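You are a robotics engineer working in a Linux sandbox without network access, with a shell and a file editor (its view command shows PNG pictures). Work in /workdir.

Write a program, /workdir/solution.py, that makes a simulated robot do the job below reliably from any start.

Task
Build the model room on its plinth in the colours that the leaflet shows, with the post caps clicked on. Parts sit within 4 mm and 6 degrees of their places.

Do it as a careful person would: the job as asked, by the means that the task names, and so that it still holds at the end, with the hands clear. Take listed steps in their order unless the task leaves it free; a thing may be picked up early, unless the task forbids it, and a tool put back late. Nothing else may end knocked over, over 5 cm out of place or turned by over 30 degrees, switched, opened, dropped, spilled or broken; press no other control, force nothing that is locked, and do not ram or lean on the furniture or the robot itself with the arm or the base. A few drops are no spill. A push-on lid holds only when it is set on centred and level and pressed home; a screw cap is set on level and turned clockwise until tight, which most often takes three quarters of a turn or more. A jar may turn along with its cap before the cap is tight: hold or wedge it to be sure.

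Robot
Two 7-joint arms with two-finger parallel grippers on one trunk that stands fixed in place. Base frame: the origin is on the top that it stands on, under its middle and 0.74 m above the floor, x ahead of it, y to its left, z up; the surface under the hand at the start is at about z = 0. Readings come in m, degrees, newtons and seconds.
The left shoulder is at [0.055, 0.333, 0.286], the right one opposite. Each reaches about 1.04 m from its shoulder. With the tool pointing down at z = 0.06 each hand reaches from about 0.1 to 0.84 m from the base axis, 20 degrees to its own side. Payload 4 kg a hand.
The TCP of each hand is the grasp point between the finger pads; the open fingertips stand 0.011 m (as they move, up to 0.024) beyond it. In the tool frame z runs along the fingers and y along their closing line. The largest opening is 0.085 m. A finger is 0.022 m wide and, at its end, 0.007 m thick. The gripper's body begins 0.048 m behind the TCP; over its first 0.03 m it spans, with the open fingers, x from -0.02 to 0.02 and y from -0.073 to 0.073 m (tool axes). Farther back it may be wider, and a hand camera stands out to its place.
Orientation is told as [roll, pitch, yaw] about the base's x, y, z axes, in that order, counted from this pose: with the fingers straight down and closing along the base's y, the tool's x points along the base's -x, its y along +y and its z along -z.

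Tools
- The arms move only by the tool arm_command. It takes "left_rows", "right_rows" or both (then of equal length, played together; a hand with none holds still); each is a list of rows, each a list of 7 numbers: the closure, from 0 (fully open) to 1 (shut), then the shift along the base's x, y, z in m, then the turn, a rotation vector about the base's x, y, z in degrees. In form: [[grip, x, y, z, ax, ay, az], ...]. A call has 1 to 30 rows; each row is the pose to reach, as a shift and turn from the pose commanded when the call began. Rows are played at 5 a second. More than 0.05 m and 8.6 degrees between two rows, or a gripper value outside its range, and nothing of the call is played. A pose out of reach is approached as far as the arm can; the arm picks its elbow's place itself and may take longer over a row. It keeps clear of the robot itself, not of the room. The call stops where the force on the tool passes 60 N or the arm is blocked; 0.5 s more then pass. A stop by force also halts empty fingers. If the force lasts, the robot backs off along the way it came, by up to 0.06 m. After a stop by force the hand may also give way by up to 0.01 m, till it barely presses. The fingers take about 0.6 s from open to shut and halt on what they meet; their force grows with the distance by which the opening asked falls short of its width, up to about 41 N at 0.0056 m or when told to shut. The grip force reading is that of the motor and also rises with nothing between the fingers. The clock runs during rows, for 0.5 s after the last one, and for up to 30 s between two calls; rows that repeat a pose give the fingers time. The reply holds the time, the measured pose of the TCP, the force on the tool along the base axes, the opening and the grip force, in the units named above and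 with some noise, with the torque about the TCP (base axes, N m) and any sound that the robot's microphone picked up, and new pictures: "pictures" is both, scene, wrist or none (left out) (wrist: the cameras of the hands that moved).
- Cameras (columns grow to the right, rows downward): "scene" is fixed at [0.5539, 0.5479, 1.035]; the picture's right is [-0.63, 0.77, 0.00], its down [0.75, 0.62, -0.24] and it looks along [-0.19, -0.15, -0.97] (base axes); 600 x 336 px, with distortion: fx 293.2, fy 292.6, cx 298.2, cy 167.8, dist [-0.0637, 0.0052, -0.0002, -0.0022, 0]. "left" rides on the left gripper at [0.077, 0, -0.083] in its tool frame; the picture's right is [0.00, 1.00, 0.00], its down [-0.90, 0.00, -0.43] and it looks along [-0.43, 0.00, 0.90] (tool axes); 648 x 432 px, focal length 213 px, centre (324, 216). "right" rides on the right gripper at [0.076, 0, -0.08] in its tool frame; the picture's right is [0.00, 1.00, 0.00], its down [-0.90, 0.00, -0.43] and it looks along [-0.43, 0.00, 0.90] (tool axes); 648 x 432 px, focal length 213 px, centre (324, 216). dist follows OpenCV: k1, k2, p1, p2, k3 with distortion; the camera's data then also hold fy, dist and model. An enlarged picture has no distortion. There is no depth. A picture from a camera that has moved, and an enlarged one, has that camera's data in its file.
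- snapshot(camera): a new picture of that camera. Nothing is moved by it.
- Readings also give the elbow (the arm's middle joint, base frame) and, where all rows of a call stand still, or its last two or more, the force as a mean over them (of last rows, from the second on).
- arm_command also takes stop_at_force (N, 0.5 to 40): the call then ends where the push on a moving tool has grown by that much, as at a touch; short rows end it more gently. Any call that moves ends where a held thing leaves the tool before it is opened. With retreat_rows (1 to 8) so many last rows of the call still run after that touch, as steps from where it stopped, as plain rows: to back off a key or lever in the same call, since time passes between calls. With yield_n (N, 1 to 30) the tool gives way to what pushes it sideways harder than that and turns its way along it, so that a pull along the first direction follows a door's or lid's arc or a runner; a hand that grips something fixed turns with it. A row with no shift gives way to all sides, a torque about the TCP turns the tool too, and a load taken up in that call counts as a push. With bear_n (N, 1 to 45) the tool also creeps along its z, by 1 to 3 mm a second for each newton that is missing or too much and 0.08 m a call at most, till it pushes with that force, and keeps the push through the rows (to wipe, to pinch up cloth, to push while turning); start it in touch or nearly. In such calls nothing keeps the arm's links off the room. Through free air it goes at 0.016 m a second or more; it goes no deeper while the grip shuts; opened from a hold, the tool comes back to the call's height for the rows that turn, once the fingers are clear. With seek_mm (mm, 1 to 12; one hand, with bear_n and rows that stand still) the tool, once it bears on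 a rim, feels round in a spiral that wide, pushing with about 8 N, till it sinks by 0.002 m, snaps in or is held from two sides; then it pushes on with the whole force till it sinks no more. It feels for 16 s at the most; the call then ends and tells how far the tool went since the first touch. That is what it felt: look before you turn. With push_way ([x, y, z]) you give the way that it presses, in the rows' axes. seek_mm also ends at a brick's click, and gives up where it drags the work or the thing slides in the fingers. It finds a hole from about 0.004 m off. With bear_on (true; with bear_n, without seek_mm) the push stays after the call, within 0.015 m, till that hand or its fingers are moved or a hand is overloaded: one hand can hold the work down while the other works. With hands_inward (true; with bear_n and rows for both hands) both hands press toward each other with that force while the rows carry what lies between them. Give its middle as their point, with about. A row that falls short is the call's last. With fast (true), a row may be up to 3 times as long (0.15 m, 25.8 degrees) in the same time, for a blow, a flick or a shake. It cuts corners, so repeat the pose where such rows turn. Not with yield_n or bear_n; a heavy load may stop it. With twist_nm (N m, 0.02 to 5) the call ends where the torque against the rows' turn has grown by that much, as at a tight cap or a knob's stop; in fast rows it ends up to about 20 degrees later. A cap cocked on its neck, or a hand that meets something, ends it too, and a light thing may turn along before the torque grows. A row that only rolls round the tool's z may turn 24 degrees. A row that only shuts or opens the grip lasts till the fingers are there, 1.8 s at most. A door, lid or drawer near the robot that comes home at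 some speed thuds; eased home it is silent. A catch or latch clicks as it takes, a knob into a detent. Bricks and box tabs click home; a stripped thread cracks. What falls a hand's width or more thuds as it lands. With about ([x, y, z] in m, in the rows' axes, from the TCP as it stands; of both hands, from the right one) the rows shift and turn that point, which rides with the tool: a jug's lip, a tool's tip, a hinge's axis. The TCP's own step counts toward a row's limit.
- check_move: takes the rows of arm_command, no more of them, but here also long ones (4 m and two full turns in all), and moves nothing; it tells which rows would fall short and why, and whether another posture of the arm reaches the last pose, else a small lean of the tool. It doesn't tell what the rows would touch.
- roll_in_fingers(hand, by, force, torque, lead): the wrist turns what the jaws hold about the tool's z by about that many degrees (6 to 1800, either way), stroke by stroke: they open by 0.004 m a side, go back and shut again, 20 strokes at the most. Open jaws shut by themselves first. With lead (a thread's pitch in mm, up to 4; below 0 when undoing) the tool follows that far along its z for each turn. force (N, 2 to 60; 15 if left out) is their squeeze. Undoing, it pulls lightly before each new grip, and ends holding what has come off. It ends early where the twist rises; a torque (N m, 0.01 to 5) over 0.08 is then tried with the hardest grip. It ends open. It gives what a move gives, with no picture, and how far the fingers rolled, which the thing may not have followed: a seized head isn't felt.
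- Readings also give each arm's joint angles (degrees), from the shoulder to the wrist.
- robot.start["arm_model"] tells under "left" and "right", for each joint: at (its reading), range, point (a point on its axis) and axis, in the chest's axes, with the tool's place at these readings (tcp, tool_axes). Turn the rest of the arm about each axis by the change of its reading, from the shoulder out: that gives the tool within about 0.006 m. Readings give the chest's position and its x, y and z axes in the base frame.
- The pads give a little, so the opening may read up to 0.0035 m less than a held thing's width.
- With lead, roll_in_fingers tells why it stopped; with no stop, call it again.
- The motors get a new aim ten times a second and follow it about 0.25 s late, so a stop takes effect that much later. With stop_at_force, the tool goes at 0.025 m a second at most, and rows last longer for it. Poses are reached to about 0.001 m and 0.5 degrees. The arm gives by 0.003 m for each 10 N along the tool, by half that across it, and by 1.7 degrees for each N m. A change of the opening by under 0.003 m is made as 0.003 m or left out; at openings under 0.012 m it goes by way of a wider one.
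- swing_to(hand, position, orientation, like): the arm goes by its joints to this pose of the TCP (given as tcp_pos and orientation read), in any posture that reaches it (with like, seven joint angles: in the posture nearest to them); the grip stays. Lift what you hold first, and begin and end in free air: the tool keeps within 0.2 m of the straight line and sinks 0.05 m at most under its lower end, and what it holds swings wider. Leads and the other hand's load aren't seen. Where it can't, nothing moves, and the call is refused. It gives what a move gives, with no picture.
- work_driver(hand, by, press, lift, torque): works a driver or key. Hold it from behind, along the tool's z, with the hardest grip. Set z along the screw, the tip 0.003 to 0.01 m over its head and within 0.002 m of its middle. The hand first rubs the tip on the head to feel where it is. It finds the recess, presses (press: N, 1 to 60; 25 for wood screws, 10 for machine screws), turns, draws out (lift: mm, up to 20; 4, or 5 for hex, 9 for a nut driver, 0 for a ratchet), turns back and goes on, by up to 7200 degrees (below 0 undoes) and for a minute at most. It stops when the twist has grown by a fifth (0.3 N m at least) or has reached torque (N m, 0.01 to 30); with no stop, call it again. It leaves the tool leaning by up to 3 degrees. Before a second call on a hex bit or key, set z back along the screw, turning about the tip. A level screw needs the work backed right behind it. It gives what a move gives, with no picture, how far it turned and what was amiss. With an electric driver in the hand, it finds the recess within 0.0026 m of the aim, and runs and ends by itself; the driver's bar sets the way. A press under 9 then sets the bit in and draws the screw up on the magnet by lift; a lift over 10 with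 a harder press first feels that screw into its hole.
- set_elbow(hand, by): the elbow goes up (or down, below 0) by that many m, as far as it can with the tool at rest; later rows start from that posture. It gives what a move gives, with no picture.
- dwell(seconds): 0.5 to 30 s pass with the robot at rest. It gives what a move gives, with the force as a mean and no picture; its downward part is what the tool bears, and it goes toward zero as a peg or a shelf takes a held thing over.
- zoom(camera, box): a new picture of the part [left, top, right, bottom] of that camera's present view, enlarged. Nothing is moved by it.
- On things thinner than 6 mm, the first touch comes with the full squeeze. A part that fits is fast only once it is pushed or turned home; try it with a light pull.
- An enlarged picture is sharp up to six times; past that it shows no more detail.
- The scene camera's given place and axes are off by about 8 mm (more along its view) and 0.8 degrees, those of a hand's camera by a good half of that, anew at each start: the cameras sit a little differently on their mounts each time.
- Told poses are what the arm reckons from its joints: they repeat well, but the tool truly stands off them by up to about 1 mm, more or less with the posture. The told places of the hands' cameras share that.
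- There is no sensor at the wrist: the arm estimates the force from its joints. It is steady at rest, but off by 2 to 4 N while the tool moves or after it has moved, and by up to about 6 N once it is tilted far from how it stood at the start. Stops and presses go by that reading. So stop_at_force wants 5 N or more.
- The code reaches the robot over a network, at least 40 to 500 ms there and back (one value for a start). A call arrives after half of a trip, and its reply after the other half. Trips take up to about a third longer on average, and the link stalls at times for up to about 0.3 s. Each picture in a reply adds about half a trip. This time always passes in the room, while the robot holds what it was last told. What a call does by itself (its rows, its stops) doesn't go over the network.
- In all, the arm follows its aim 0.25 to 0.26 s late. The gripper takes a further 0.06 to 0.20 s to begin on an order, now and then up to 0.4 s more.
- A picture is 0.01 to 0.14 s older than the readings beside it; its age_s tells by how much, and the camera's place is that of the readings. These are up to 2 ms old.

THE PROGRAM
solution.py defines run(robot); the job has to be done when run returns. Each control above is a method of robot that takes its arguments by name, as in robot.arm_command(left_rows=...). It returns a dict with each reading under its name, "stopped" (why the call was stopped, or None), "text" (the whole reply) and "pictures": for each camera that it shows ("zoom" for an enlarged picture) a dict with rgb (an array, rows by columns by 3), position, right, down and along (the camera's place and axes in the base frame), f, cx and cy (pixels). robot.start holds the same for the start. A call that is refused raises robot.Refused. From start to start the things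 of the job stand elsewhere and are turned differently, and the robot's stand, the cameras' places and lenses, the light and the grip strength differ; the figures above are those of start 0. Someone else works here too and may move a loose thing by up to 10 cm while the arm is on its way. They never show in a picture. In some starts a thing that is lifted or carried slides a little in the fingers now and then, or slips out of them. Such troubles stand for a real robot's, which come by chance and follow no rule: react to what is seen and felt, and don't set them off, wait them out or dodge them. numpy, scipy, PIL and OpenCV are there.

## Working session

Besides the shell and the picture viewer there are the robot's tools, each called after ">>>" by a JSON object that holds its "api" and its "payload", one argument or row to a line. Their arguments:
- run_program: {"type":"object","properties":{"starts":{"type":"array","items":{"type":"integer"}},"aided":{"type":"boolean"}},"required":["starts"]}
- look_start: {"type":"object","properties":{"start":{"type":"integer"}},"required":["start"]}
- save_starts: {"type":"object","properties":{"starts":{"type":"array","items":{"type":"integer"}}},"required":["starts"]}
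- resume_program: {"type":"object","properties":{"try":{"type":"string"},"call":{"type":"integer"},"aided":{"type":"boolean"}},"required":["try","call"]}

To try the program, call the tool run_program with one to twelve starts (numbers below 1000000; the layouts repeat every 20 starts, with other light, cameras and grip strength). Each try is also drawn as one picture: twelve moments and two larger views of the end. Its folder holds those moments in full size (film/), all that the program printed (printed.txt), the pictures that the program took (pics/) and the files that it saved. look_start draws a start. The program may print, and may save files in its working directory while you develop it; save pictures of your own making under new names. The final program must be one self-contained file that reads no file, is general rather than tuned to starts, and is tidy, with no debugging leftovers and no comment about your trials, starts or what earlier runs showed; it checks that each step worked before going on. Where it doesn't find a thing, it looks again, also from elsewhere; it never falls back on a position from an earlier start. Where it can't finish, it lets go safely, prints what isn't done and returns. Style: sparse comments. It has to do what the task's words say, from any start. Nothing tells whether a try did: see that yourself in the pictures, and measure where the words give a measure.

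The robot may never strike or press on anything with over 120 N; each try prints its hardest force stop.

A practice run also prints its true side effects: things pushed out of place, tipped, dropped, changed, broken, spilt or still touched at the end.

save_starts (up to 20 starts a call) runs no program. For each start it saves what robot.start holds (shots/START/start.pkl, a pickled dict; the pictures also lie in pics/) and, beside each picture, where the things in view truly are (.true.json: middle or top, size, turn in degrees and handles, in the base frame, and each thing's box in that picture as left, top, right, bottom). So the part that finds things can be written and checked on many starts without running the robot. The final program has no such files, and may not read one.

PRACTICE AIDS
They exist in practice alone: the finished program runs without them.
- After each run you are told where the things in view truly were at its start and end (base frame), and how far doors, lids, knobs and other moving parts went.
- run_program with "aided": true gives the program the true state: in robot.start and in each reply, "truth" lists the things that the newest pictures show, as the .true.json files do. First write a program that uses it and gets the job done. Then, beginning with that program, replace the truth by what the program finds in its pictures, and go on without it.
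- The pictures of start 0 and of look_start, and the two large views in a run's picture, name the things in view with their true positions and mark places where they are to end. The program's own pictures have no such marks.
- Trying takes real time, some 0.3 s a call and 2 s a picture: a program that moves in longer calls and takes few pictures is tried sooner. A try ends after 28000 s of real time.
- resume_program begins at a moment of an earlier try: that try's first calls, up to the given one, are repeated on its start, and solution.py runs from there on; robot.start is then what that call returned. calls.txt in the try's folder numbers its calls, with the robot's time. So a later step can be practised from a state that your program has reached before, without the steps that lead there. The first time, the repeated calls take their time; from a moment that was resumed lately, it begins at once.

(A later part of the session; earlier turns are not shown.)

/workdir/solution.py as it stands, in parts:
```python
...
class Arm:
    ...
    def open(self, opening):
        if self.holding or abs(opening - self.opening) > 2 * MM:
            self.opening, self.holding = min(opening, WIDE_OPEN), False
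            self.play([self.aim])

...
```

```bash
cd /workdir && cat > dev/lg.sh <<'EOF'
#!/bin/bash
# lg.sh RUN from to : compact log
f=runs/$1/log.txt
awk -F'[][]' -v a=${2:-0} -v b=${3:-99999} '{if ($0 ~ /^\[[0-9]+\]/) n=$2; if (n>=a && n<=b) print}' $f | grep -v "arm_com . {} " | sed -e 's/{"left joints.*//' -e 's/stopped in row [0-9]* (left hand): the force on the tool changed/TOUCH/' | cut -c1-${4:-200}
EOF
chmod +x dev/lg.sh; dev/lg.sh 014_start4 30 113; dev/lg.sh 014_start4 174 400
```

```text
[31]  inspect -> 
       cap/gol q1.05 s0.89 n168 (339.8,591.0,15.6)y-0.0t0.0 true(340,590,17)y90t0
       post/whi q0.91 s0.71 n294 (279.8,645.3,88.6)y90.0t0.0 true(280,644,89)y90t0
       cap/gol q1.02 s0.88 n114 (339.8,647.2,15.5)y-0.1t0.0 true(340,646,17)y90t0
       post/whi q0.61 s0.47 n257 (284.6,590.2,88.2)y0.4t4.3 true(280,590,89)y90t0
[31]  pick post/whi q0.91 s0.71 n294 (279.8,645.3,88.6)y90.0t0.0 true(280,644,89)y90t0 grip(0,0,44) pitch0 cost0.0 open38
[35]    > arm_com l {'stop_at_force': 7} (279.0,644.5,132.9) F (-0.5,-0.4,-0.1) w 0.0375  
[37]  pick -> w0.022
[40]  measure_hold -> post/whi q0.67 s0.55 n100 (467.0,356.0,115.0)y-138.1t0.6 true(467,355,114)y42t0 hold(-0.1,-1.1,42.8)(-0.2,-0.6,-0.0) sd(1.02,0.22,1.32)
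[41]  lower seat(468.2,354.2,128.6) entry(468.2,354.2,144.6) early0
[42]    > arm_com l {'stop_at_force': 12} (469.0,354.6,144.9) F (-0.2,-1.9,1.2) w 0.022 TOUCH  
[42]  lower -> False true(469,354,101)y42t0
[46]  measure_hold -> post/whi q0.67 s0.55 n102 (468.5,355.5,114.0)y-138.0t0.2 true(468,354,113)y42t0 hold(0.1,-1.0,42.7)(-0.2,-0.9,-0.0) sd(0.95,0.20,1.24)
[47]  lower seat(468.0,354.0,128.5) entry(468.0,354.0,144.5) early0
[48]    > arm_com l {'stop_at_force': 12} (468.2,353.6,144.1) F (0.2,-0.8,-1.0) w 0.022 TOUCH  
[48]  lower -> False true(468,354,101)y42t1
[52]  measure_hold -> post/whi q0.67 s0.56 n98 (468.0,356.1,113.7)y-138.0t0.2 true(468,355,113)y42t1 hold(-0.4,-1.0,42.7)(-0.2,-1.0,-0.0) sd(0.95,0.21,1.24)
[53]  lower seat(468.7,353.4,128.3) entry(468.7,353.4,144.3) early0
[54]    > arm_com l {'stop_at_force': 12} (468.8,354.2,144.3) F (-0.3,0.2,2.5) w 0.022 TOUCH  
[54]  lower -> False true(468,354,101)y42t0
[58]  measure_hold -> post/whi q0.71 s0.59 n116 (467.2,355.6,113.3)y-138.0t0.3 true(467,355,113)y42t0 hold(-0.2,-0.8,42.9)(0.0,-1.1,-0.0) sd(0.78,0.19,1.04)
[59]  lower seat(467.0,355.0,128.5) entry(467.0,355.0,144.5) early0
[60]    > arm_com l {'stop_at_force': 12} (467.5,354.6,127.6) F (-0.9,1.0,10.1) w 0.022  
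[60]  lower -> True true(468,354,84)y42t0
[66]  check -> post/whi q0.84 s0.63 n188 (467.8,355.9,84.2)y-137.2t0.2 true(468,355,84)y42t0 off(-0.5,-0.4,-1.4) pl(366.1,360.6) true(366,360,0)y-138t0
[66] do =========== post 2 t=111 cpu=22
[72]  inspect -> 
       cap/gol q1.02 s0.87 n134 (339.9,591.4,15.9)y0.0t0.0 true(340,590,17)y90t0
       cap/gol q1.05 s0.91 n123 (340.0,535.1,16.0)y-0.0t0.0 true(340,534,17)y90t0
       post/whi q0.90 s0.71 n279 (279.8,537.2,88.8)y90.2t0.0 true(280,536,89)y90t0
       post/whi q0.58 s0.46 n202 (287.9,591.4,91.6)y0.5t7.2 true(280,590,89)y90t0
[72]  pick post/whi q0.90 s0.71 n279 (279.8,537.2,88.8)y90.2t0.0 true(280,536,89)y90t0 grip(0,0,44) pitch0 cost0.0 open38
[76]    > arm_com l {'stop_at_force': 7} (279.2,536.6,132.9) F (1.0,-1.7,3.1) w 0.038  
[78]  pick -> w0.022
[81]  measure_hold -> post/whi q0.75 s0.65 n112 (360.0,259.4,113.6)y-137.9t0.4 true(360,258,114)y42t1 hold(-0.0,-1.1,43.5)(-0.2,-0.2,-0.0) sd(0.80,0.17,1.01)
[82]  lower seat(361.7,258.3,128.9) entry(361.7,258.3,144.9) early0
[83]    > arm_com l {'stop_at_force': 12} (362.1,259.0,144.5) F (-0.3,0.0,2.1) w 0.022 TOUCH  
[83]  lower -> False true(361,258,101)y42t0
[87]  measure_hold -> post/whi q0.71 s0.60 n102 (361.3,259.7,113.6)y-137.8t0.2 true(361,259,113)y42t0 hold(0.3,-0.9,42.7)(-0.2,-0.5,-0.0) sd(0.88,0.18,1.13)
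[88]  lower seat(361.0,257.9,128.4) entry(361.0,257.9,144.4) early0
[89]    > arm_com l {'stop_at_force': 12} (361.5,257.8,144.4) F (-0.6,-1.9,1.2) w 0.022 TOUCH  
[89]  lower -> False true(361,258,101)y42t0
[93]  measure_hold -> post/whi q0.74 s0.64 n118 (361.0,258.7,112.7)y-138.1t0.3 true(361,258,113)y42t0 hold(-0.3,-1.1,43.6)(-0.1,-0.3,-0.0) sd(0.75,0.17,0.96)
[94]  lower seat(362.2,257.5,129.3) entry(362.2,257.5,145.3) early0
[95]    > arm_com l {'stop_at_force': 12} (361.9,257.2,144.1) F (-1.1,-0.7,1.1) w 0.022 TOUCH  
[95]  lower -> False true(361,257,101)y42t1
[99]  measure_hold -> post/whi q0.71 s0.60 n102 (361.1,259.9,114.2)y-138.2t0.0 true(361,259,114)y42t0 hold(0.2,-1.0,42.7)(0.0,-0.7,-0.0) sd(0.89,0.19,1.13)
[100]  lower seat(360.1,258.7,128.4) entry(360.1,258.7,144.4) early0
[101]    > arm_com l {'stop_at_force': 12} (361.2,258.1,143.8) F (1.7,-2.4,1.6) w 0.022 TOUCH  
[101]  lower -> False true(361,258,101)y42t0
[105]  measure_hold -> post/whi q0.74 s0.64 n118 (360.8,258.3,113.3)y-137.8t0.1 true(361,258,113)y42t0 hold(-0.4,-1.0,43.3)(0.0,-0.6,-0.0) sd(0.74,0.17,0.96)
[106]  lower seat(360.6,257.5,129.1) entry(360.6,257.5,145.1) early0
[107]    > arm_com l {'stop_at_force': 12} (361.0,257.8,127.5) F (-2.3,0.6,9.5) w 0.022  
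[107]  lower -> True true(361,258,84)y42t0
[113]  check -> post/whi q0.95 s0.76 n132 (361.2,259.4,84.3)y-137.5t0.1 true(361,258,84)y42t0 off(-0.6,-0.1,-1.6) pl(366.3,360.7) true(366,360,0)y-138t0
[113] do =========== post 3 t=171 cpu=26
[174]  inspect -> 
       dado/gre q1.07 s0.80 n324 (401.3,77.5,28.3)y-94.8t3.1 true(402,77,29)y85t0
       wall/pin q1.02 s0.77 n328 (358.7,80.8,42.5)y-94.7t0.0 true(358,80,42)y85t0
[174]  pick dado/gre q1.07 s0.80 n324 (401.3,77.5,28.3)y-94.8t3.1 true(402,77,29)y85t0 grip(0,0,29) pitch0 cost2.5 open14
[178]    > arm_com l {'stop_at_force': 7} (403.3,76.7,57.4) F (-0.6,-1.3,0.9) w 0.0147  
[180]  pick -> w0.006
[183]  measure_hold -> dado/gre q1.09 s0.90 n102 (413.9,311.3,190.0)y-137.9t0.7 true(414,310,192)y-138t1 hold(0.7,-1.0,30.3)(-0.1,0.3,-0.1) sd(0.44,0.20,3.24)
[183]  measure_posts -> (-71.9,71.9,148.7) (71.3,71.8,148.4)
[186]  measure_hold -> dado/gre q1.10 s0.92 n104 (414.6,307.9,191.5)y-137.9t0.2 true(415,307,193)y-138t0 hold(0.5,-1.0,30.3)(-0.1,0.3,-0.1) sd(0.43,0.20,3.04)
[186]  measure_posts -> (-71.8,71.8,148.7) (71.3,71.9,148.4)
[187]  lower seat(414.7,306.6,74.1) entry(414.5,306.8,210.1) early0.016
[188]    > arm_com l {'stop_at_force': 9} (414.7,306.7,191.9) F (-0.7,-0.3,1.2) w 0.006  
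[189]    > arm_com l {'stop_at_force': 9} (415.0,306.3,90.0) F (-0.5,-2.2,2.4) w 0.006  
[189]  lower -> True true(415,306,62)y-138t0
[195]  check -> dado/gre q1.18 s0.92 n83 (414.7,307.3,41.0)y-137.8t0.5 true(415,306,43)y-138t0 off(-0.1,0.5,-2.7) pl(366.1,361.2) true(366,360,0)y-138t0
[195] do =========== left dado rail t=323 cpu=40
[201]  inspect -> 
       rail/whi q1.16 s0.89 n351 (394.6,591.2,13.7)y-89.9t0.0 true(395,590,15)y90t0
       rail/whi q1.14 s0.87 n365 (439.7,591.0,14.1)y-89.9t0.0 true(440,590,15)y90t0
       cap/gol q1.10 s0.89 n162 (339.5,534.9,12.1)y0.2t173.9 true(340,534,17)y90t0
       cap/gol q1.10 s0.88 n168 (339.5,646.7,12.6)y-0.4t177.7 true(340,646,17)y90t0
       cap/gol q1.06 s0.85 n156 (339.3,590.7,12.4)y-179.4t175.0 true(340,590,17)y90t0
[201]  pick rail/whi q1.16 s0.89 n351 (394.6,591.2,13.7)y-89.9t0.0 true(395,590,15)y90t0 grip(0,0,21) pitch0 cost0.9 open28
[205]    > arm_com l {'stop_at_force': 7} (394.0,589.6,34.9) F (-1.0,-2.7,0.2) w 0.028  
[207]  pick -> w0.012
[210]  measure_hold -> rail/whi q0.97 s0.80 n138 (419.1,410.7,177.2)y132.0t0.6 true(419,410,177)y-48t0 hold(0.2,-0.7,21.3)(-0.0,-0.5,-0.1) sd(0.35,0.14,1.36)
[210]  measure_posts -> (-72.3,74.4,148.6) (-72.1,-75.2,148.8)
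[211]  lower seat(417.2,410.5,93.0) entry(417.0,410.9,187.0) early0
[212]    > arm_com l {'stop_at_force': 9} (417.4,410.6,169.0) F (-0.6,0.0,1.4) w 0.012  
[213]    > arm_com l {'stop_at_force': 9} (418.0,411.0,92.1) F (1.8,-2.2,3.7) w 0.012  
[213]  lower -> True true(418,410,71)y-48t0
[219]  check -> rail/whi q0.94 s0.80 n208 (418.7,410.4,72.1)y-47.9t1.0 true(418,410,71)y-48t4 off(-0.2,-1.6,0.7) pl(366.3,361.0) true(366,360,0)y-138t0
[219] do =========== right dado rail t=368 cpu=44
[225]  inspect -> 
       rail/whi q1.16 s0.89 n351 (439.2,591.4,14.2)y-89.9t0.0 true(439,590,15)y90t0
[225]  pick rail/whi q1.16 s0.89 n351 (439.2,591.4,14.2)y-89.9t0.0 true(439,590,15)y90t0 grip(0,0,19) pitch0 cost0.3 open28
[230]    > arm_com l {'stop_at_force': 7} (438.3,590.2,33.7) F (0.2,-0.9,0.6) w 0.028  
[232]  pick -> w0.012
[235]  measure_hold -> rail/whi q0.91 s0.70 n140 (414.6,307.3,175.0)y-138.8t0.4 true(415,306,175)y41t0 hold(0.1,-0.9,21.2)(-0.0,0.1,-0.1) sd(0.43,0.14,1.50)
[235]  measure_posts -> (-72.3,73.9,148.7) (71.3,71.9,148.4)
[236]  lower seat(413.1,308.4,92.3) entry(413.9,307.9,186.3) early0
[237]    > arm_com l {'stop_at_force': 9} (414.2,307.3,170.3) F (0.9,-0.4,6.1) w 0.012  
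[238]    > arm_com l {'stop_at_force': 9} (413.6,307.1,115.7) F (-0.1,-1.5,-2.3) w 0.012 TOUCH 
[238]  lower -> False true(413,307,98)y41t22
[242]  measure_hold -> rail/whi q0.68 s0.65 n104 (413.7,307.9,185.5)y-139.1t0.8 true(414,308,180)y41t23 hold(-0.5,0.0,12.6)(-0.0,0.8,0.2) sd(0.47,0.20,2.75)
[242]  measure_posts -> (-72.1,73.8,148.7) (71.3,71.9,148.4)
[243]  lower seat(413.3,309.5,83.6) entry(414.1,309.0,177.6) early0
[244]    > arm_com l {'stop_at_force': 9} (413.6,308.7,159.4) F (-0.7,-0.9,1.4) w 0.012  
[245]    > arm_com l {'stop_at_force': 9} (415.6,310.4,93.5) F (2.4,-0.2,-0.2) w 0.012 TOUCH 
[245]  lower -> True true(414,309,78)y42t4
[251]  check -> rail/whi q0.95 s0.70 n181 (413.7,309.9,76.0)y-138.7t4.7 true(415,309,78)y42t4 off(-1.2,-0.1,5.0) pl(364.8,362.6) true(366,360,0)y-138t0
[251] do =========== pink clock wall t=426 cpu=47
[257]  inspect -> 
       wall/pin q0.98 s0.72 n351 (356.9,80.8,42.2)y85.2t0.0 true(357,80,42)y85t0
[257]  pick wall/pin q0.98 s0.72 n351 (356.9,80.8,42.2)y85.2t0.0 true(357,80,42)y85t0 grip(0,0,28) pitch0 cost0.6 open22
[262]    > arm_com l {'stop_at_force': 7} (357.0,80.5,70.4) F (0.0,0.0,1.1) w 0.0208  
[264]  pick -> w0.006
[267]  measure_hold -> wall/pin q1.01 s0.83 n80 (418.1,411.5,203.2)y132.3t0.3 true(418,410,203)y132t0 hold(0.1,-0.6,28.6)(-0.1,-0.1,-0.1) sd(0.49,0.37,3.41)
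[267]  measure_posts -> (-71.8,74.5,148.7) (-72.1,-75.2,148.8)
[268]  lower seat(418.6,408.9,141.3) entry(418.3,409.1,221.3) early0
[269]    > arm_com l {'stop_at_force': 9} (419.1,408.7,205.9) F (-2.0,0.2,4.8) w 0.006  
[270]    > arm_com l {'stop_at_force': 9} (418.5,409.3,155.3) F (-1.1,-0.7,1.4) w 0.006 TOUCH 
[270]  lower -> True true(421,406,134)y132t43
[276]  check -> wall/pin q0.35 s0.40 n222 (418.5,408.5,112.9)y-48.7t1.6 true(443,433,32)y-166t94 off(1.1,0.1,0.3) pl(366.0,361.3) true(366,360,0)y-138t0
[276] do =========== yellow window wall t=472 cpu=50
[282]  inspect -> 
       wall/yel q1.01 s0.75 n345 (268.8,88.4,41.6)y85.3t1.2 true(269,88,42)y85t0
[282]  pick wall/yel q1.01 s0.75 n345 (268.8,88.4,41.6)y85.3t1.2 true(269,88,42)y85t0 grip(0,0,28) pitch0 cost0.6 open22
[286]    > arm_com l {'stop_at_force': 7} (269.6,87.1,69.1) F (-1.7,-0.5,1.3) w 0.022  
[288]  pick -> w0.006
[291]  measure_hold -> wall/yel q1.09 s0.91 n80 (414.4,307.9,204.2)y-139.0t1.1 true(415,307,204)y-139t1 hold(0.3,-0.7,28.5)(-0.1,0.8,-0.1) sd(0.49,0.32,3.05)
[291]  measure_posts -> (-71.4,74.8,148.7) (71.3,71.9,148.4)
[292]  lower seat(415.0,306.9,141.3) entry(415.9,305.8,221.3) early0
[293]    > arm_com l {'stop_at_force': 9} (415.8,305.5,203.0) F (-0.1,-1.9,-0.6) w 0.006  
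[294]    > arm_com l {'stop_at_force': 9} (415.4,307.4,140.3) F (0.3,-0.3,4.1) w 0.006  
[294]  lower -> True true(415,307,112)y-138t0
[300]  check -> wall/yel q1.16 s0.89 n81 (414.6,308.0,110.9)y-138.1t0.5 true(415,307,112)y-138t0 off(-0.5,-0.3,-1.9) pl(366.5,361.2) true(366,360,0)y-138t0
[300] do =========== post cap 1 t=515 cpu=51
[306]  inspect -> 
       cap/gol q1.05 s0.91 n144 (338.5,534.7,15.2)y-0.0t0.0 true(339,534,17)y90t0
       cap/gol q1.11 s0.88 n156 (338.4,590.7,11.6)y-0.3t175.0 true(339,590,17)y90t0
[306]  pick cap/gol q1.05 s0.91 n144 (338.5,534.7,15.2)y-0.0t0.0 true(339,534,17)y90t0 grip(0,0,19) pitch0 cost0.9 open40
[308]    > set_elb l {'hand': 'left', 'by': 0.05471839504852882} (338.3,535.0,57.9) F (0.6,-0.8,1.6) w 0.04  
[311]    > arm_com l {'stop_at_force': 7} (338.6,534.1,34.6) F (-1.1,-2.0,2.1) w 0.04  
[313]  pick -> w0.0235
[317]  measure_hold -> cap/gol q1.09 s0.91 n64 (469.3,353.9,180.9)y131.8t0.3 true(469,353,181)y-124t0 hold(-1.0,-0.2,17.8)(0.0,-0.4,-0.0) sd(0.72,0.23,1.01)
[317]  measure_posts -> (-72.0,74.3,148.7)
[318]  lower seat(469.4,353.2,177.3) entry(469.4,353.2,185.3) early0
[319]    > arm_com l {'stop_at_force': 8} (469.7,353.0,182.4) F (0.0,-0.3,2.3) w 0.0235 TOUCH  
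[320]    > arm_com l {'bear_n': 30, 'push_way': [0, 0, -1]} (472.8,353.2,175.0) F (-2.5,-3.4,27.7) w 0.0235  
[320]  lower -> True true(473,353,164)y-124t4
[326]  check -> cap/gol q0.89 s0.72 n120 (471.5,357.2,157.7)y-137.8t1.3 true(472,356,158)y-128t2 off(-3.9,1.7,-1.8) pl(366.0,361.2) true(366,360,0)y-138t0
[326] do =========== post cap 2 t=561 cpu=54
[332]  inspect -> 
       cap/gol q1.04 s0.90 n168 (338.4,590.9,15.6)y0.0t0.0 true(339,590,17)y90t0
       cap/gol q1.04 s0.90 n144 (338.3,647.0,15.7)y0.0t0.0 true(339,646,17)y90t0
[332]  pick cap/gol q1.04 s0.90 n144 (338.3,647.0,15.7)y0.0t0.0 true(339,646,17)y90t0 grip(0,0,19) pitch0 cost0.9 open40
[336]    > arm_com l {'stop_at_force': 7} (337.9,647.4,34.4) F (-1.0,-1.5,2.3) w 0.0405  
[338]  pick -> w0.024
[341]  measure_hold -> cap/gol q1.07 s0.88 n68 (360.5,259.9,179.2)y-138.1t0.7 true(361,259,180)y103t0 hold(0.2,-1.0,18.7)(0.0,-0.7,-0.0) sd(0.76,0.24,1.06)
[341]  measure_posts -> (71.9,71.8,148.4)
[342]  lower seat(361.2,258.4,177.9) entry(361.2,258.4,185.9) early0
[343]    > arm_com l {'stop_at_force': 8} (361.9,258.1,182.7) F (-1.3,-0.2,1.4) w 0.024 TOUCH  
[344]    > arm_com l {'bear_n': 30, 'push_way': [0, 0, -1]} (365.8,258.5,171.5) F (-1.6,1.7,26.7) w 0.024  
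[344]  lower -> True true(369,261,160)y106t41
[350]  check -> cap/gol q0.67 s0.52 n118 (366.6,260.4,157.9)y-137.9t0.6 true(368,261,160)y105t41 off(-4.9,2.8,-1.3) pl(366.4,361.2) true(366,360,0)y-138t0
[350] do =========== post cap 3 t=602 cpu=57
[356]  inspect -> 
       cap/gol q1.04 s0.90 n144 (338.5,591.1,16.3)y-0.0t0.0 true(339,590,17)y90t0
[356]  pick cap/gol q1.04 s0.90 n144 (338.5,591.1,16.3)y-0.0t0.0 true(339,590,17)y90t0 grip(0,0,17) pitch0 cost0.5 open40
[360]    > arm_com l {'stop_at_force': 7} (339.3,590.5,33.6) F (-1.6,-0.1,3.7) w 0.0395  
[362]  pick -> w0.024
[365]  measure_hold -> cap/gol q1.11 s0.90 n68 (368.8,464.2,179.2)y-47.9t0.6 true(369,464,180)y-138t0 hold(0.3,-0.8,18.0)(0.0,-0.5,-0.0) sd(0.72,0.21,0.98)
[365]  measure_posts -> (-72.1,-75.2,148.8)
[366]  lower seat(370.1,465.4,177.2) entry(370.1,465.4,185.2) early0
[367]    > arm_com l {'stop_at_force': 8} (370.0,465.0,174.6) F (-1.4,-1.4,1.4) w 0.024  
[368]    > arm_com l {'bear_n': 30, 'push_way': [0, 0, -1]} (369.7,465.5,116.0) F (-0.7,-2.7,-0.1) w 0.024  
[368]  lower -> True true(370,465,99)y-138t1
[374]  check -> cap/gol q0.00 s0.18 n120 (371.6,462.6,158.8)y-138.0t0.1 true(472,357,158)y-128t2 off(-0.2,0.4,-0.4) pl(366.1,361.3) true(366,360,0)y-138t0
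```

```bash
cd /workdir; sed -n 38,44p runs/014_start4/calls.txt | cut -c1-200; cat > dev/exp_base.py <<'EOF'
import numpy as np
LOG = open('log.txt', 'w')
def say(*a): print(*a, file=LOG, flush=True)
def tr(r, name, p):
    ts = [t for t in r.get('truth', []) if t['name'] == name]
    if not ts: return name + ' none'
    t = min(ts, key=lambda t: np.linalg.norm(np.array(t['centre'])[:2] - np.array(p)[:2]))
    return f"{name[-6:]} {np.round(np.array(t['centre']) * 1e3).astype(int).tolist()} y{t['yaw']:.0f} t{t['tilt']}"
def st(r):
    return (f"t{r['time']:.1f} tcp{np.round(np.array(r['left_tcp_pos']) * 1e3, 1).tolist()} o{r['left_orientation']} F{r['left_wrist_force']} T{r['left_wrist_torque']} w{r['left_grip_width']} stop={r['stopped']}")
def extra(r):
    return {a: b for a, b in r.items() if not a.startswith(('left', 'right', 'chest')) and a not in ('time', 'text', 'pictures', 'truth', 'stopped')}
def go(robot, g, d, n=1, **k):
    k.setdefault('pictures', 'none')
    d = np.array(d, float) * 1e-3
    return robot.arm_command(left_rows=[[g, *map(float, d * (i + 1) / n), 0, 0, 0] for i in range(n)], **k)
EOF
cat dev/exp_base.py > solution.py; cat >> solution.py <<'EOF'
def run(robot):
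    r = robot.start
    say(list(r.keys()))
    home = None
    for off in [(0, 0), (1.5, 0), (0, 1.5), (-1.5, -1.5), (2.5, 0), (0, -2.5)]:
        if home is not None:
            r = go(robot, 1, (0, 0, 149.5 - r['left_tcp_pos'][2] * 1e3), 3)
            r = go(robot, 1, (*(home + off - np.array(r['left_tcp_pos'][:2]) * 1e3), 0))
        say('OFF', off, st(r), tr(r, 'grooved post', r['left_tcp_pos']))
        r = go(robot, 1, (0, 0, 0), 2, bear_n=12, seek_mm=4, push_way=[0, 0, -1])
        say('   ', st(r), tr(r, 'grooved post', r['left_tcp_pos']), tr(r, 'model plinth', (0, 0)), extra(r))
        if home is None:
            say(r['text'])
            home = np.array([467.5, 354.6])
EOF
```

```text
38 84.1 s arm_command
39 84.2 s zoom
40 84.3 s zoom
41 85.2 s arm_command
42 87.0 s arm_command
43 87.8 s arm_command
44 88.6 s arm_command
```

>>> {"api": "resume_program", "payload": {
  "try": "014_start4",
  "call": 41,
  "aided": true
}}

```text
start 4: the program ran to its end; ended at 168 s after 16 calls; force stops 0; side effects: model post is still touched; picture: runs/015_start4/film.png
truly, at the start (base frame, m): model plinth middle [0.366, 0.36, 0.011], turned -138.0 degrees; grooved post middle [0.28, 0.536, 0.085], turned 90.0 degrees; grooved post middle [0.28, 0.59, 0.085], turned 90.0 degrees; grooved post middle [0.28, 0.644, 0.085], turned 90.0 degrees; green dado panel middle [0.403, 0.077, 0.029], turned 85.0 degrees; blue dado panel middle [0.447, 0.073, 0.029], turned 85.0 degrees; dado rail middle [0.395, 0.59, 0.015], turned 90.0 degrees; dado rail middle [0.44, 0.59, 0.015], turned 90.0 degrees; yellow window wall middle [0.272, 0.088, 0.042], turned 85.0 degrees; pink clock wall middle [0.359, 0.08, 0.042], turned 85.0 degrees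; post cap middle [0.34, 0.534, 0.017], turned 90.0 degrees; post cap middle [0.34, 0.59, 0.017], turned 90.0 degrees; post cap middle [0.34, 0.646, 0.017], turned 90.0 degrees; grey window wall middle [0.316, 0.084, 0.042], turned 85.0 degrees; wall panel rack middle [0.359, 0.08, 0.01], turned 85.0 degrees; post rack middle [0.355, 0.59, 0.014], turned 90.0 degrees
truly, at the end (base frame, m): model plinth middle [0.366, 0.36, 0.011], turned -138.0 degrees; grooved post middle [0.28, 0.536, 0.085], turned 90.0 degrees; grooved post middle [0.28, 0.59, 0.085], turned 90.0 degrees; grooved post middle [0.467, 0.352, 0.098], turned 43.0 degrees; green dado panel middle [0.403, 0.077, 0.029], turned 85.0 degrees; blue dado panel middle [0.447, 0.073, 0.029], turned 85.0 degrees; dado rail middle [0.395, 0.59, 0.015], turned 90.0 degrees; dado rail middle [0.44, 0.59, 0.015], turned 90.0 degrees; yellow window wall middle [0.272, 0.088, 0.042], turned 85.0 degrees; pink clock wall middle [0.359, 0.08, 0.042], turned 85.0 degrees; post cap middle [0.34, 0.534, 0.017], turned 90.0 degrees; post cap middle [0.34, 0.59, 0.017], turned 90.0 degrees; post cap middle [0.34, 0.646, 0.017], turned 90.0 degrees; post rack middle [0.355, 0.59, 0.014], turned 90.0 degrees; wall panel rack middle [0.359, 0.08, 0.01], turned 85.0 degrees; grey window wall middle [0.316, 0.084, 0.042], turned 85.0 degrees
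```

```bash
cd /workdir && cut -c1-700 runs/015_start4/log.txt
```

```text
['stopped', 'text', 'time', 'left_tcp_pos', 'left_orientation', 'left_wrist_force', 'left_wrist_torque', 'left_grip_width', 'left_grip_force', 'left_joint angles', 'left_elbow', 'right_tcp_pos', 'right_orientation', 'right_wrist_force', 'right_wrist_torque', 'right_grip_width', 'right_grip_force', 'right_joint angles', 'right_elbow', "left joints allow a turn about the tool's z of", 'chest position', 'chest axes', 'truth', 'pictures', 'arm_model']
OFF (0, 0) t85.2 tcp[468.5, 354.3, 149.4] o[-0.1, 0.6, -138.0] F[-0.2, -2.6, 0.1] T[0.26, -0.11, 0.11] w0.022 stop=None d post [468, 354, 102] y42 t1
    t89.9 tcp[467.6, 355.3, 127.5] o[0.2, 0.5, -137.8] F[2.2, -1.0, -0.5] T[0.23, 0.12, 0.05] w0.022 stop=stopped in row 2 (left hand): it sank and bears again, or is held from two sides; the commanded pose is now the measured one d post [467, 355, 80] y42 t0 plinth [366, 360, 11] y-138 t0 {'the left tool went since the first touch': [-0.0007, 0.0009, -0.017], 'stopped in row 2 (left hand)': 'it sank and bears again, or is held from two sides; the commanded pose is now the measured one'}
time: 89.9
left_tcp_pos: [0.4676, 0.3553, 0.1275]
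left_orientation: [0.2, 0.5, -137.8]
left_wrist_force: [2.2, -1.0, -0.5]
left_mean force: [0.0, -0.83, 6.81]
left_wrist_torque: [0.23, 0.12, 0.05]
left_grip_width: 0.022
left_grip_force: 29.8
left_joint angles: [-11.6, 27.1, -11.0, 109.2, 7.5, 43.9, -45.8]
left_elbow: [0.245, 0.3739, 0.6611]
right_tcp_pos: [0.3599, -0.3298, 0.3302]
right_orientation: [-0.1, 0.0, -59.9]
right_wrist_force: [-0.4, 1.7, -1.5]
right_mean force: [-0.36, 1.79, -1.58]
right_wrist_torque: [-0.34, 0.09, -0.2]
right_grip_width: 0.0853
right_grip_force: 0.0
right_joint angles: [18.4, -1.6, 18.1, 103.7, 0.6, 77.8, 119.6]
right_elbow: [0.053, -0.338, 0.7059]
left joints allow a turn about the tool's z of: [280.0, -200.0]
the left tool went since the first touch: [-0.0007, 0.0009, -0.017]
chest position: [0.0001, 0.0001, 0.2857]
chest axes: [[1.0, 0.0, 0.0], [0.0, 1.0, 0.0], [0.0, 0.0, 1.0]]
stopped in row 2 (left hand): it sank and bears again, or is held from two sides; the commanded pose is now the measured one
OFF (1.5, 0) t91.9 tcp[469.1, 355.2, 149.1] o[0.2, 0.6, -137.8] F[0.3, -0.9, -2.5] T[0.06, -0.03, -0.09] w0.022 stop=None d post [469, 355, 102] y42 t0
    t96.6 tcp[468.7, 355.4, 127.2] o[-0.1, 0.2, -137.7] F[-0.6, -0.5, 1.9] T[0.08, -0.09, 0.02] w0.022 stop=stopped in row 2 (left hand): it sank and bears again, or is held from two sides; the commanded pose is now the measured one d post [468, 355, 80] y42 t0 plinth [366, 360, 11] y-138 t0 {'the left tool went since the first touch': [-0.0011, 0.0002, -0.0177], 'stopped in row 2 (left hand)': 'it sank and bears again, or is held from two sides; the commanded pose is now the measured one'}
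OFF (0, 1.5) t98.5 tcp[466.9, 355.3, 149.4] o[-0.1, 0.2, -137.7] F[1.6, -1.2, -0.5] T[0.26, 0.17, -0.02] w0.022 stop=None d post [466, 355, 102] y42 t0
    t109.7 tcp[469.8, 353.2, 126.7] o[-1.2, 1.5, -137.8] F[0.7, -2.4, 2.8] T[0.28, 0.06, 0.09] w0.022 stop=stopped in row 2 (left hand): it sank and bears again, or is held from two sides; the commanded pose is now the measured one d post [469, 354, 80] y42 t1 plinth [366, 360, 11] y-138 t0 {'the left tool went since the first touch': [0.0029, -0.003, -0.0184], 'stopped in row 2 (left hand)': 'it sank and bears again, or is held from two sides; the commanded pose is now the measured one'}
OFF (-1.5, -1.5) t111.7 tcp[466.3, 352.8, 150.0] o[-1.1, 1.6, -137.8] F[2.2, -0.2, -0.2] T[0.0, 0.29, -0.14] w0.022 stop=None d post [466, 353, 104] y42 t1
    t129.0 tcp[466.8, 352.6, 143.0] o[-1.8, 2.3, -136.6] F[-0.5, 1.8, 9.7] T[0.33, 0.46, 0.11] w0.022 stop=None d post [465, 353, 98] y44 t3 plinth [366, 360, 11] y-138 t0 {'the left tool went since the first touch': [0.0003, -0.0006, -0.0015]}
OFF (2.5, 0) t131.0 tcp[470.0, 354.8, 145.4] o[-1.2, 1.5, -137.8] F[2.2, -1.8, -0.6] T[0.08, 0.23, -0.04] w0.022 stop=None d post [468, 355, 101] y42 t3
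    t148.2 tcp[471.2, 358.3, 140.5] o[-0.5, 1.4, -137.6] F[-0.5, -3.6, 7.0] T[-0.21, -0.39, 0.01] w0.022 stop=None d post [470, 357, 98] y43 t4 plinth [366, 360, 11] y-138 t0 {'the left tool went since the first touch': [0.0003, 0.0035, -0.0022]}
OFF (0, -2.5) t150.1 tcp[468.5, 351.8, 146.0] o[-1.2, 1.5, -137.6] F[-0.4, 0.1, 0.8] T[-0.07, 0.0, 0.04] w0.022 stop=None d post [467, 351, 103] y43 t4
    t167.5 tcp[468.6, 351.7, 139.4] o[-1.5, 2.2, -137.2] F[0.0, 2.4, 6.4] T[0.51, -0.14, -0.11] w0.022 stop=None d post [467, 352, 98] y43 t4 plinth [366, 360, 11] y-138 t0 {'the left tool went since the first touch': [0.0002, -0.0002, -0.0017]}
```

```bash
cd /workdir
cat dev/exp_base.py > solution.py; cat >> solution.py <<'EOF'
def run(robot):
    r = robot.start
    say(st(r), tr(r, 'post cap', (.47, .355)), tr(r, 'grooved post', (.47, .355)))
    p = np.array(r['left_tcp_pos']) * 1e3
    r = go(robot, 0.6, (0, 0, 10), 1)
    r = go(robot, 1, (0, 0, 0), 1)
    r = go(robot, 1, (471.5 - p[0], 356 - p[1], 0), 2)
    r = go(robot, 1, (0, 0, 186 - r['left_tcp_pos'][2] * 1e3), 12, stop_at_force=6)
    say(st(r), tr(r, 'post cap', (.47, .355)), extra(r))
    for i in range(9):
        r = go(robot, 1, (0, 0, -2), 1)
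        say(st(r), tr(r, 'post cap', (.47, .355)), tr(r, 'grooved post', (.47, .355)), extra(r))
        if r['left_wrist_force'][2] > 46: break
    r = go(robot, 1, (0, 0, 40), 6)
    say(st(r), tr(r, 'post cap', (.47, .355)), tr(r, 'grooved post', (.47, .355)), extra(r))
    say(r['truth'][0])
EOF
```

```text
(no output)
```

>>> {"api": "resume_program", "payload": {
  "try": "014_start4",
  "call": 323,
  "aided": true
}}

```text
start 4: the program ran to its end; ended at 571 s after 14 calls; force stops 0; side effects: none; picture: runs/016_start4/film.png
truly, at the start (base frame, m): model plinth middle [0.366, 0.36, 0.011], turned -138.0 degrees; grooved post middle [0.28, 0.536, 0.085], turned 90.0 degrees; grooved post middle [0.28, 0.59, 0.085], turned 90.0 degrees; grooved post middle [0.28, 0.644, 0.085], turned 90.0 degrees; green dado panel middle [0.403, 0.077, 0.029], turned 85.0 degrees; blue dado panel middle [0.447, 0.073, 0.029], turned 85.0 degrees; dado rail middle [0.395, 0.59, 0.015], turned 90.0 degrees; dado rail middle [0.44, 0.59, 0.015], turned 90.0 degrees; yellow window wall middle [0.272, 0.088, 0.042], turned 85.0 degrees; pink clock wall middle [0.359, 0.08, 0.042], turned 85.0 degrees; post cap middle [0.34, 0.534, 0.017], turned 90.0 degrees; post cap middle [0.34, 0.59, 0.017], turned 90.0 degrees; post cap middle [0.34, 0.646, 0.017], turned 90.0 degrees; grey window wall middle [0.316, 0.084, 0.042], turned 85.0 degrees; wall panel rack middle [0.359, 0.08, 0.01], turned 85.0 degrees; post rack middle [0.355, 0.59, 0.014], turned 90.0 degrees
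truly, at the end (base frame, m): model plinth middle [0.366, 0.36, 0.011], turned -138.0 degrees; grooved post middle [0.359, 0.257, 0.08], turned 42.0 degrees; grooved post middle [0.311, 0.408, 0.033], turned 132.0 degrees; grooved post middle [0.47, 0.356, 0.08], turned 42.0 degrees; green dado panel middle [0.414, 0.306, 0.043], turned -138.0 degrees; blue dado panel middle [0.42, 0.415, 0.036], turned 114.0 degrees; dado rail middle [0.4, 0.399, 0.037], turned -53.0 degrees; dado rail middle [0.416, 0.308, 0.071], turned 41.0 degrees; yellow window wall middle [0.415, 0.307, 0.112], turned -138.0 degrees; pink clock wall middle [0.444, 0.433, 0.032], turned -166.0 degrees; post cap middle [0.471, 0.357, 0.157], turned -128.0 degrees; post cap middle [0.339, 0.59, 0.017], turned 90.0 degrees; post cap middle [0.339, 0.646, 0.017], turned 90.0 degrees; post rack middle [0.354, 0.59, 0.014], turned 90.0 degrees; dose collar middle [0.23, -0.255, 0.007], turned 90.0 degrees; grey window wall middle [0.313, 0.084, 0.042], turned 85.0 degrees
```

```bash
cd /workdir && cut -c1-330 runs/016_start4/log.txt
```

```text
t556.4 tcp[468.0, 355.2, 204.6] o[-0.1, 0.0, 124.0] F[-0.9, -0.5, -1.5] T[0.0, -0.22, 0.08] w0.0325 stop=None st cap [472, 356, 158] y-128 t2 d post [470, 355, 80] y42 t2
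t562.4 tcp[471.7, 356.2, 191.0] o[-0.1, 0.1, 124.0] F[0.4, -1.7, 2.7] T[0.19, 0.07, 0.01] w0.0 stop=stopped in row 12 (left hand): the force on the tool changed by as much as was asked; the commanded pose now lies on the row's line, as far along as the tool got st cap [472, 356, 158] y-128 t2 {'stopped in row 12 (left hand)': "t
t563.1 tcp[471.9, 356.1, 190.9] o[-0.2, 0.1, 124.0] F[-1.0, -1.7, 5.8] T[0.19, -0.03, 0.02] w0.0 stop=None st cap [472, 356, 158] y-128 t2 d post [470, 355, 80] y42 t2 {}
t563.9 tcp[472.3, 356.1, 190.5] o[-0.3, 0.1, 124.0] F[-1.2, -0.9, 9.3] T[-0.04, 0.05, 0.07] w0.0 stop=None st cap [473, 356, 158] y-128 t2 d post [470, 355, 80] y42 t2 {}
t564.7 tcp[472.7, 356.0, 190.4] o[-0.4, 0.2, 124.0] F[-1.7, -0.2, 11.8] T[-0.1, 0.03, 0.07] w0.0 stop=None st cap [473, 356, 158] y-128 t2 d post [470, 355, 80] y42 t2 {}
t565.5 tcp[472.8, 355.9, 190.3] o[-0.5, 0.2, 124.0] F[-3.4, -1.3, 15.9] T[0.06, -0.03, 0.08] w0.0 stop=None st cap [473, 356, 158] y-128 t2 d post [470, 355, 80] y42 t2 {}
t566.3 tcp[473.3, 356.1, 190.3] o[-0.5, 0.1, 124.0] F[-2.8, -0.3, 19.1] T[-0.01, -0.02, 0.09] w0.0 stop=None st cap [474, 356, 158] y-128 t2 d post [470, 355, 80] y42 t2 {}
t567.1 tcp[473.6, 355.9, 190.1] o[-0.6, 0.1, 123.9] F[-2.5, -0.3, 20.5] T[-0.03, 0.03, 0.12] w0.0 stop=None st cap [474, 356, 158] y-128 t1 d post [471, 355, 80] y42 t3 {}
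t567.9 tcp[474.2, 356.6, 189.4] o[-0.6, 0.2, 123.9] F[-3.8, -0.5, 23.7] T[-0.13, -0.09, 0.17] w0.0 stop=None st cap [474, 357, 157] y-128 t3 d post [471, 355, 80] y42 t3 {'heard': 'snap'}
t568.6 tcp[474.1, 356.4, 189.3] o[-0.7, 0.2, 123.9] F[-4.0, -0.5, 26.7] T[-0.1, -0.09, 0.17] w0.0 stop=None st cap [474, 356, 157] y-128 t3 d post [471, 355, 80] y42 t3 {}
t569.4 tcp[474.6, 356.1, 189.3] o[-0.8, 0.2, 123.9] F[-4.3, 0.1, 31.2] T[-0.15, -0.02, 0.16] w0.0 stop=None st cap [475, 356, 157] y-128 t3 d post [471, 355, 80] y42 t3 {}
t571.2 tcp[471.1, 356.2, 213.0] o[-0.1, 0.0, 124.0] F[-1.5, -2.0, -1.2] T[0.26, -0.3, 0.02] w0.0 stop=None st cap [471, 357, 157] y-128 t2 d post [470, 356, 80] y42 t2 {}
{'name': 'model plinth', 'centre': [0.366, 0.36, 0.011], 'size': [0.19, 0.19, 0.022], 'yaw': -138.0, 'tilt': 0, 'foot_top_z': [0.0, 0.022]}
```

```bash
cd /workdir
cat dev/exp_base.py > solution.py; cat >> solution.py <<'EOF'
def run(robot):
    r = robot.start
    a = np.radians(-138); ex, ey = np.array([np.cos(a), np.sin(a)]), np.array([-np.sin(a), np.cos(a)])
    home = np.array([414.6, 306.8])
    def show(tag):
        p = np.array(r['left_tcp_pos'][:2]) * 1e3 - home
        say(tag, f"rel({p @ ex:.1f},{p @ ey:.1f}) z{r['left_tcp_pos'][2] * 1e3:.1f} yaw{r['left_orientation'][2]} F{r['left_wrist_force']}", tr(r, 'green dado panel', (0, 0)), tr(r, 'grooved post', (.468, .355)), tr(r, 'grooved post', (.361, .258)), bool(r['stopped']))
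    show('start')
    cmd = np.array([414.5, 306.8, 215.1])
    def to(p, n, **k):
        nonlocal r, cmd
        r = go(robot, 1, p - cmd, n, **k)
        cmd = np.array(p, float) if not r['stopped'] else np.r_[p[:2], r['left_tcp_pos'][2] * 1e3]
    for off in [(0, 1), (0, -1), (1, 0), (-1, 0), (0, 1.7), (0, -1.7), (1.7, 0), (-1.7, 0), (0, 2.5), (2.5, 0)]:
        p = home + off[0] * ex + off[1] * ey
        to(np.r_[p, 204], 1)
        to(np.r_[p, 192], 6, stop_at_force=9)
        show(f'down {off}')
        to(np.r_[p, 206], 2)
        show('   up')
EOF
```

```text
(no output)
```

>>> {"api": "resume_program", "payload": {
  "try": "014_start4",
  "call": 187,
  "aided": true
}}

```text
start 4: the program ran to its end; ended at 341 s after 30 calls; force stops 0; side effects: model dado green is still touched; picture: runs/017_start4/film.png
truly, at the start (base frame, m): model plinth middle [0.366, 0.36, 0.011], turned -138.0 degrees; grooved post middle [0.28, 0.536, 0.085], turned 90.0 degrees; grooved post middle [0.28, 0.59, 0.085], turned 90.0 degrees; grooved post middle [0.28, 0.644, 0.085], turned 90.0 degrees; green dado panel middle [0.403, 0.077, 0.029], turned 85.0 degrees; blue dado panel middle [0.447, 0.073, 0.029], turned 85.0 degrees; dado rail middle [0.395, 0.59, 0.015], turned 90.0 degrees; dado rail middle [0.44, 0.59, 0.015], turned 90.0 degrees; yellow window wall middle [0.272, 0.088, 0.042], turned 85.0 degrees; pink clock wall middle [0.359, 0.08, 0.042], turned 85.0 degrees; post cap middle [0.34, 0.534, 0.017], turned 90.0 degrees; post cap middle [0.34, 0.59, 0.017], turned 90.0 degrees; post cap middle [0.34, 0.646, 0.017], turned 90.0 degrees; grey window wall middle [0.316, 0.084, 0.042], turned 85.0 degrees; wall panel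 rack middle [0.359, 0.08, 0.01], turned 85.0 degrees; post rack middle [0.355, 0.59, 0.014], turned 90.0 degrees
truly, at the end (base frame, m): model plinth middle [0.366, 0.36, 0.011], turned -138.0 degrees; grooved post middle [0.361, 0.258, 0.08], turned 42.0 degrees; grooved post middle [0.314, 0.41, 0.033], turned 132.0 degrees; grooved post middle [0.468, 0.355, 0.08], turned 42.0 degrees; green dado panel middle [0.413, 0.305, 0.178], turned -138.0 degrees; blue dado panel middle [0.42, 0.415, 0.043], turned 128.0 degrees; dado rail middle [0.395, 0.59, 0.015], turned 90.0 degrees; dado rail middle [0.44, 0.59, 0.015], turned 90.0 degrees; yellow window wall middle [0.269, 0.088, 0.042], turned 85.0 degrees; pink clock wall middle [0.357, 0.08, 0.042], turned 85.0 degrees; post cap middle [0.34, 0.534, 0.017], turned 90.0 degrees; post cap middle [0.34, 0.59, 0.017], turned 90.0 degrees; post cap middle [0.34, 0.646, 0.017], turned 90.0 degrees; grey window wall middle [0.313, 0.084, 0.042], turned 85.0 degrees; wall panel rack middle [0.356, 0.08, 0.01], turned 85.0 degrees; post rack middle [0.355, 0.59, 0.014], turned 90.0 degrees
```

```bash
cd /workdir && cut -c1-330 runs/017_start4/log.txt; python3 -c "
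import cv2,numpy as np
ims=[cv2.imread(f'runs/014_start4/o{n:04d}_hold.jpg') for n in (234,235,241,242)]
cv2.imwrite('dev/a.png',np.vstack([np.hstack(ims[:2]),np.hstack(ims[2:])]))"
```

```text
start rel(0.1,-0.1) z215.3 yaw-138.0 F[2.0, -2.1, 0.9]  panel [414, 307, 187] y-138 t0 d post [468, 354, 80] y43 t0 d post [361, 258, 80] y42 t0 False
down (0, 1) rel(0.3,0.9) z192.0 yaw-138.0 F[-0.3, -2.2, 0.2]  panel [415, 306, 163] y-138 t0 d post [468, 354, 80] y43 t0 d post [361, 258, 80] y42 t0 False
   up rel(-0.8,1.2) z206.7 yaw-138.0 F[-0.1, 1.2, -4.0]  panel [416, 306, 178] y-138 t0 d post [468, 354, 80] y43 t0 d post [361, 258, 80] y42 t0 False
down (0, -1) rel(0.3,-0.8) z192.0 yaw-138.0 F[-0.1, -0.1, 1.4]  panel [414, 307, 164] y-138 t0 d post [468, 355, 80] y43 t0 d post [361, 258, 80] y42 t0 False
   up rel(-0.3,-0.6) z206.5 yaw-138.0 F[-0.7, -0.7, -1.2]  panel [415, 307, 178] y-138 t0 d post [468, 354, 80] y42 t0 d post [361, 258, 80] y42 t0 False
down (1, 0) rel(1.2,0.1) z192.3 yaw-138.0 F[-0.7, -1.2, 1.0]  panel [414, 306, 164] y-138 t0 d post [468, 354, 80] y42 t0 d post [361, 258, 80] y42 t0 False
   up rel(0.9,0.4) z206.2 yaw-138.0 F[-0.7, -2.1, -1.8]  panel [414, 306, 178] y-138 t0 d post [468, 354, 80] y42 t0 d post [361, 258, 80] y42 t0 False
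down (-1, 0) rel(-1.2,0.7) z194.4 yaw-138.0 F[-0.8, -1.0, 6.3]  panel [417, 308, 166] y-138 t2 d post [468, 355, 80] y42 t1 d post [361, 258, 80] y42 t0 False
   up rel(-1.1,-0.1) z206.7 yaw-138.0 F[-0.8, 0.4, -2.1]  panel [416, 308, 179] y-138 t2 d post [468, 355, 80] y42 t0 d post [361, 258, 80] y43 t0 False
down (0, 1.7) rel(-0.7,2.1) z194.3 yaw-138.0 F[0.0, -2.6, 5.9]  panel [417, 306, 166] y-138 t3 d post [468, 355, 80] y42 t0 d post [362, 258, 80] y43 t1 False
   up rel(-0.4,1.7) z206.1 yaw-138.0 F[0.4, -0.9, -4.1]  panel [416, 306, 178] y-138 t2 d post [468, 355, 80] y42 t0 d post [361, 258, 80] y42 t0 False
down (0, -1.7) rel(-0.4,-1.7) z194.3 yaw-138.0 F[0.5, -1.0, 5.0]  panel [414, 308, 166] y-138 t3 d post [468, 355, 80] y42 t0 d post [361, 259, 80] y42 t0 False
   up rel(0.0,-1.6) z206.3 yaw-138.1 F[-1.7, -0.3, -2.7]  panel [414, 308, 178] y-138 t2 d post [468, 355, 80] y42 t0 d post [361, 258, 80] y42 t0 False
down (1.7, 0) rel(1.9,0.3) z191.8 yaw-138.1 F[-0.9, -0.6, 0.7]  panel [414, 306, 164] y-138 t2 d post [468, 355, 80] y42 t0 d post [361, 258, 80] y42 t0 False
   up rel(1.3,0.8) z206.0 yaw-138.1 F[-0.4, -1.0, -1.5]  panel [415, 306, 178] y-138 t2 d post [468, 355, 80] y42 t0 d post [361, 258, 80] y42 t0 False
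down (-1.7, 0) rel(-2.2,0.5) z194.1 yaw-138.0 F[-2.1, -2.3, 4.6]  panel [417, 308, 166] y-138 t3 d post [468, 355, 80] y42 t1 d post [361, 258, 80] y42 t0 False
   up rel(-1.8,0.4) z206.3 yaw-138.1 F[-1.5, -0.7, -1.5]  panel [417, 308, 178] y-138 t2 d post [468, 355, 80] y42 t0 d post [361, 258, 80] y43 t0 False
down (0, 2.5) rel(-0.8,3.1) z196.9 yaw-138.1 F[-0.4, 0.2, 9.2]  panel [418, 305, 169] y-138 t0 d post [468, 355, 80] y42 t0 d post [361, 258, 80] y43 t0 False
   up rel(0.2,2.2) z206.5 yaw-138.0 F[0.4, -1.1, -0.1]  panel [416, 305, 179] y-138 t0 d post [468, 355, 80] y42 t0 d post [361, 258, 80] y43 t0 False
down (2.5, 0) rel(2.0,0.1) z194.7 yaw-138.1 F[1.5, -0.1, 6.7]  panel [413, 305, 167] y-138 t2 d post [468, 355, 80] y42 t0 d post [360, 258, 80] y42 t0 False
   up rel(2.5,0.2) z206.3 yaw-138.1 F[-0.3, -0.3, -2.8]  panel [413, 305, 178] y-138 t2 d post [468, 355, 80] y42 t0 d post [361, 258, 80] y42 t0 False
```

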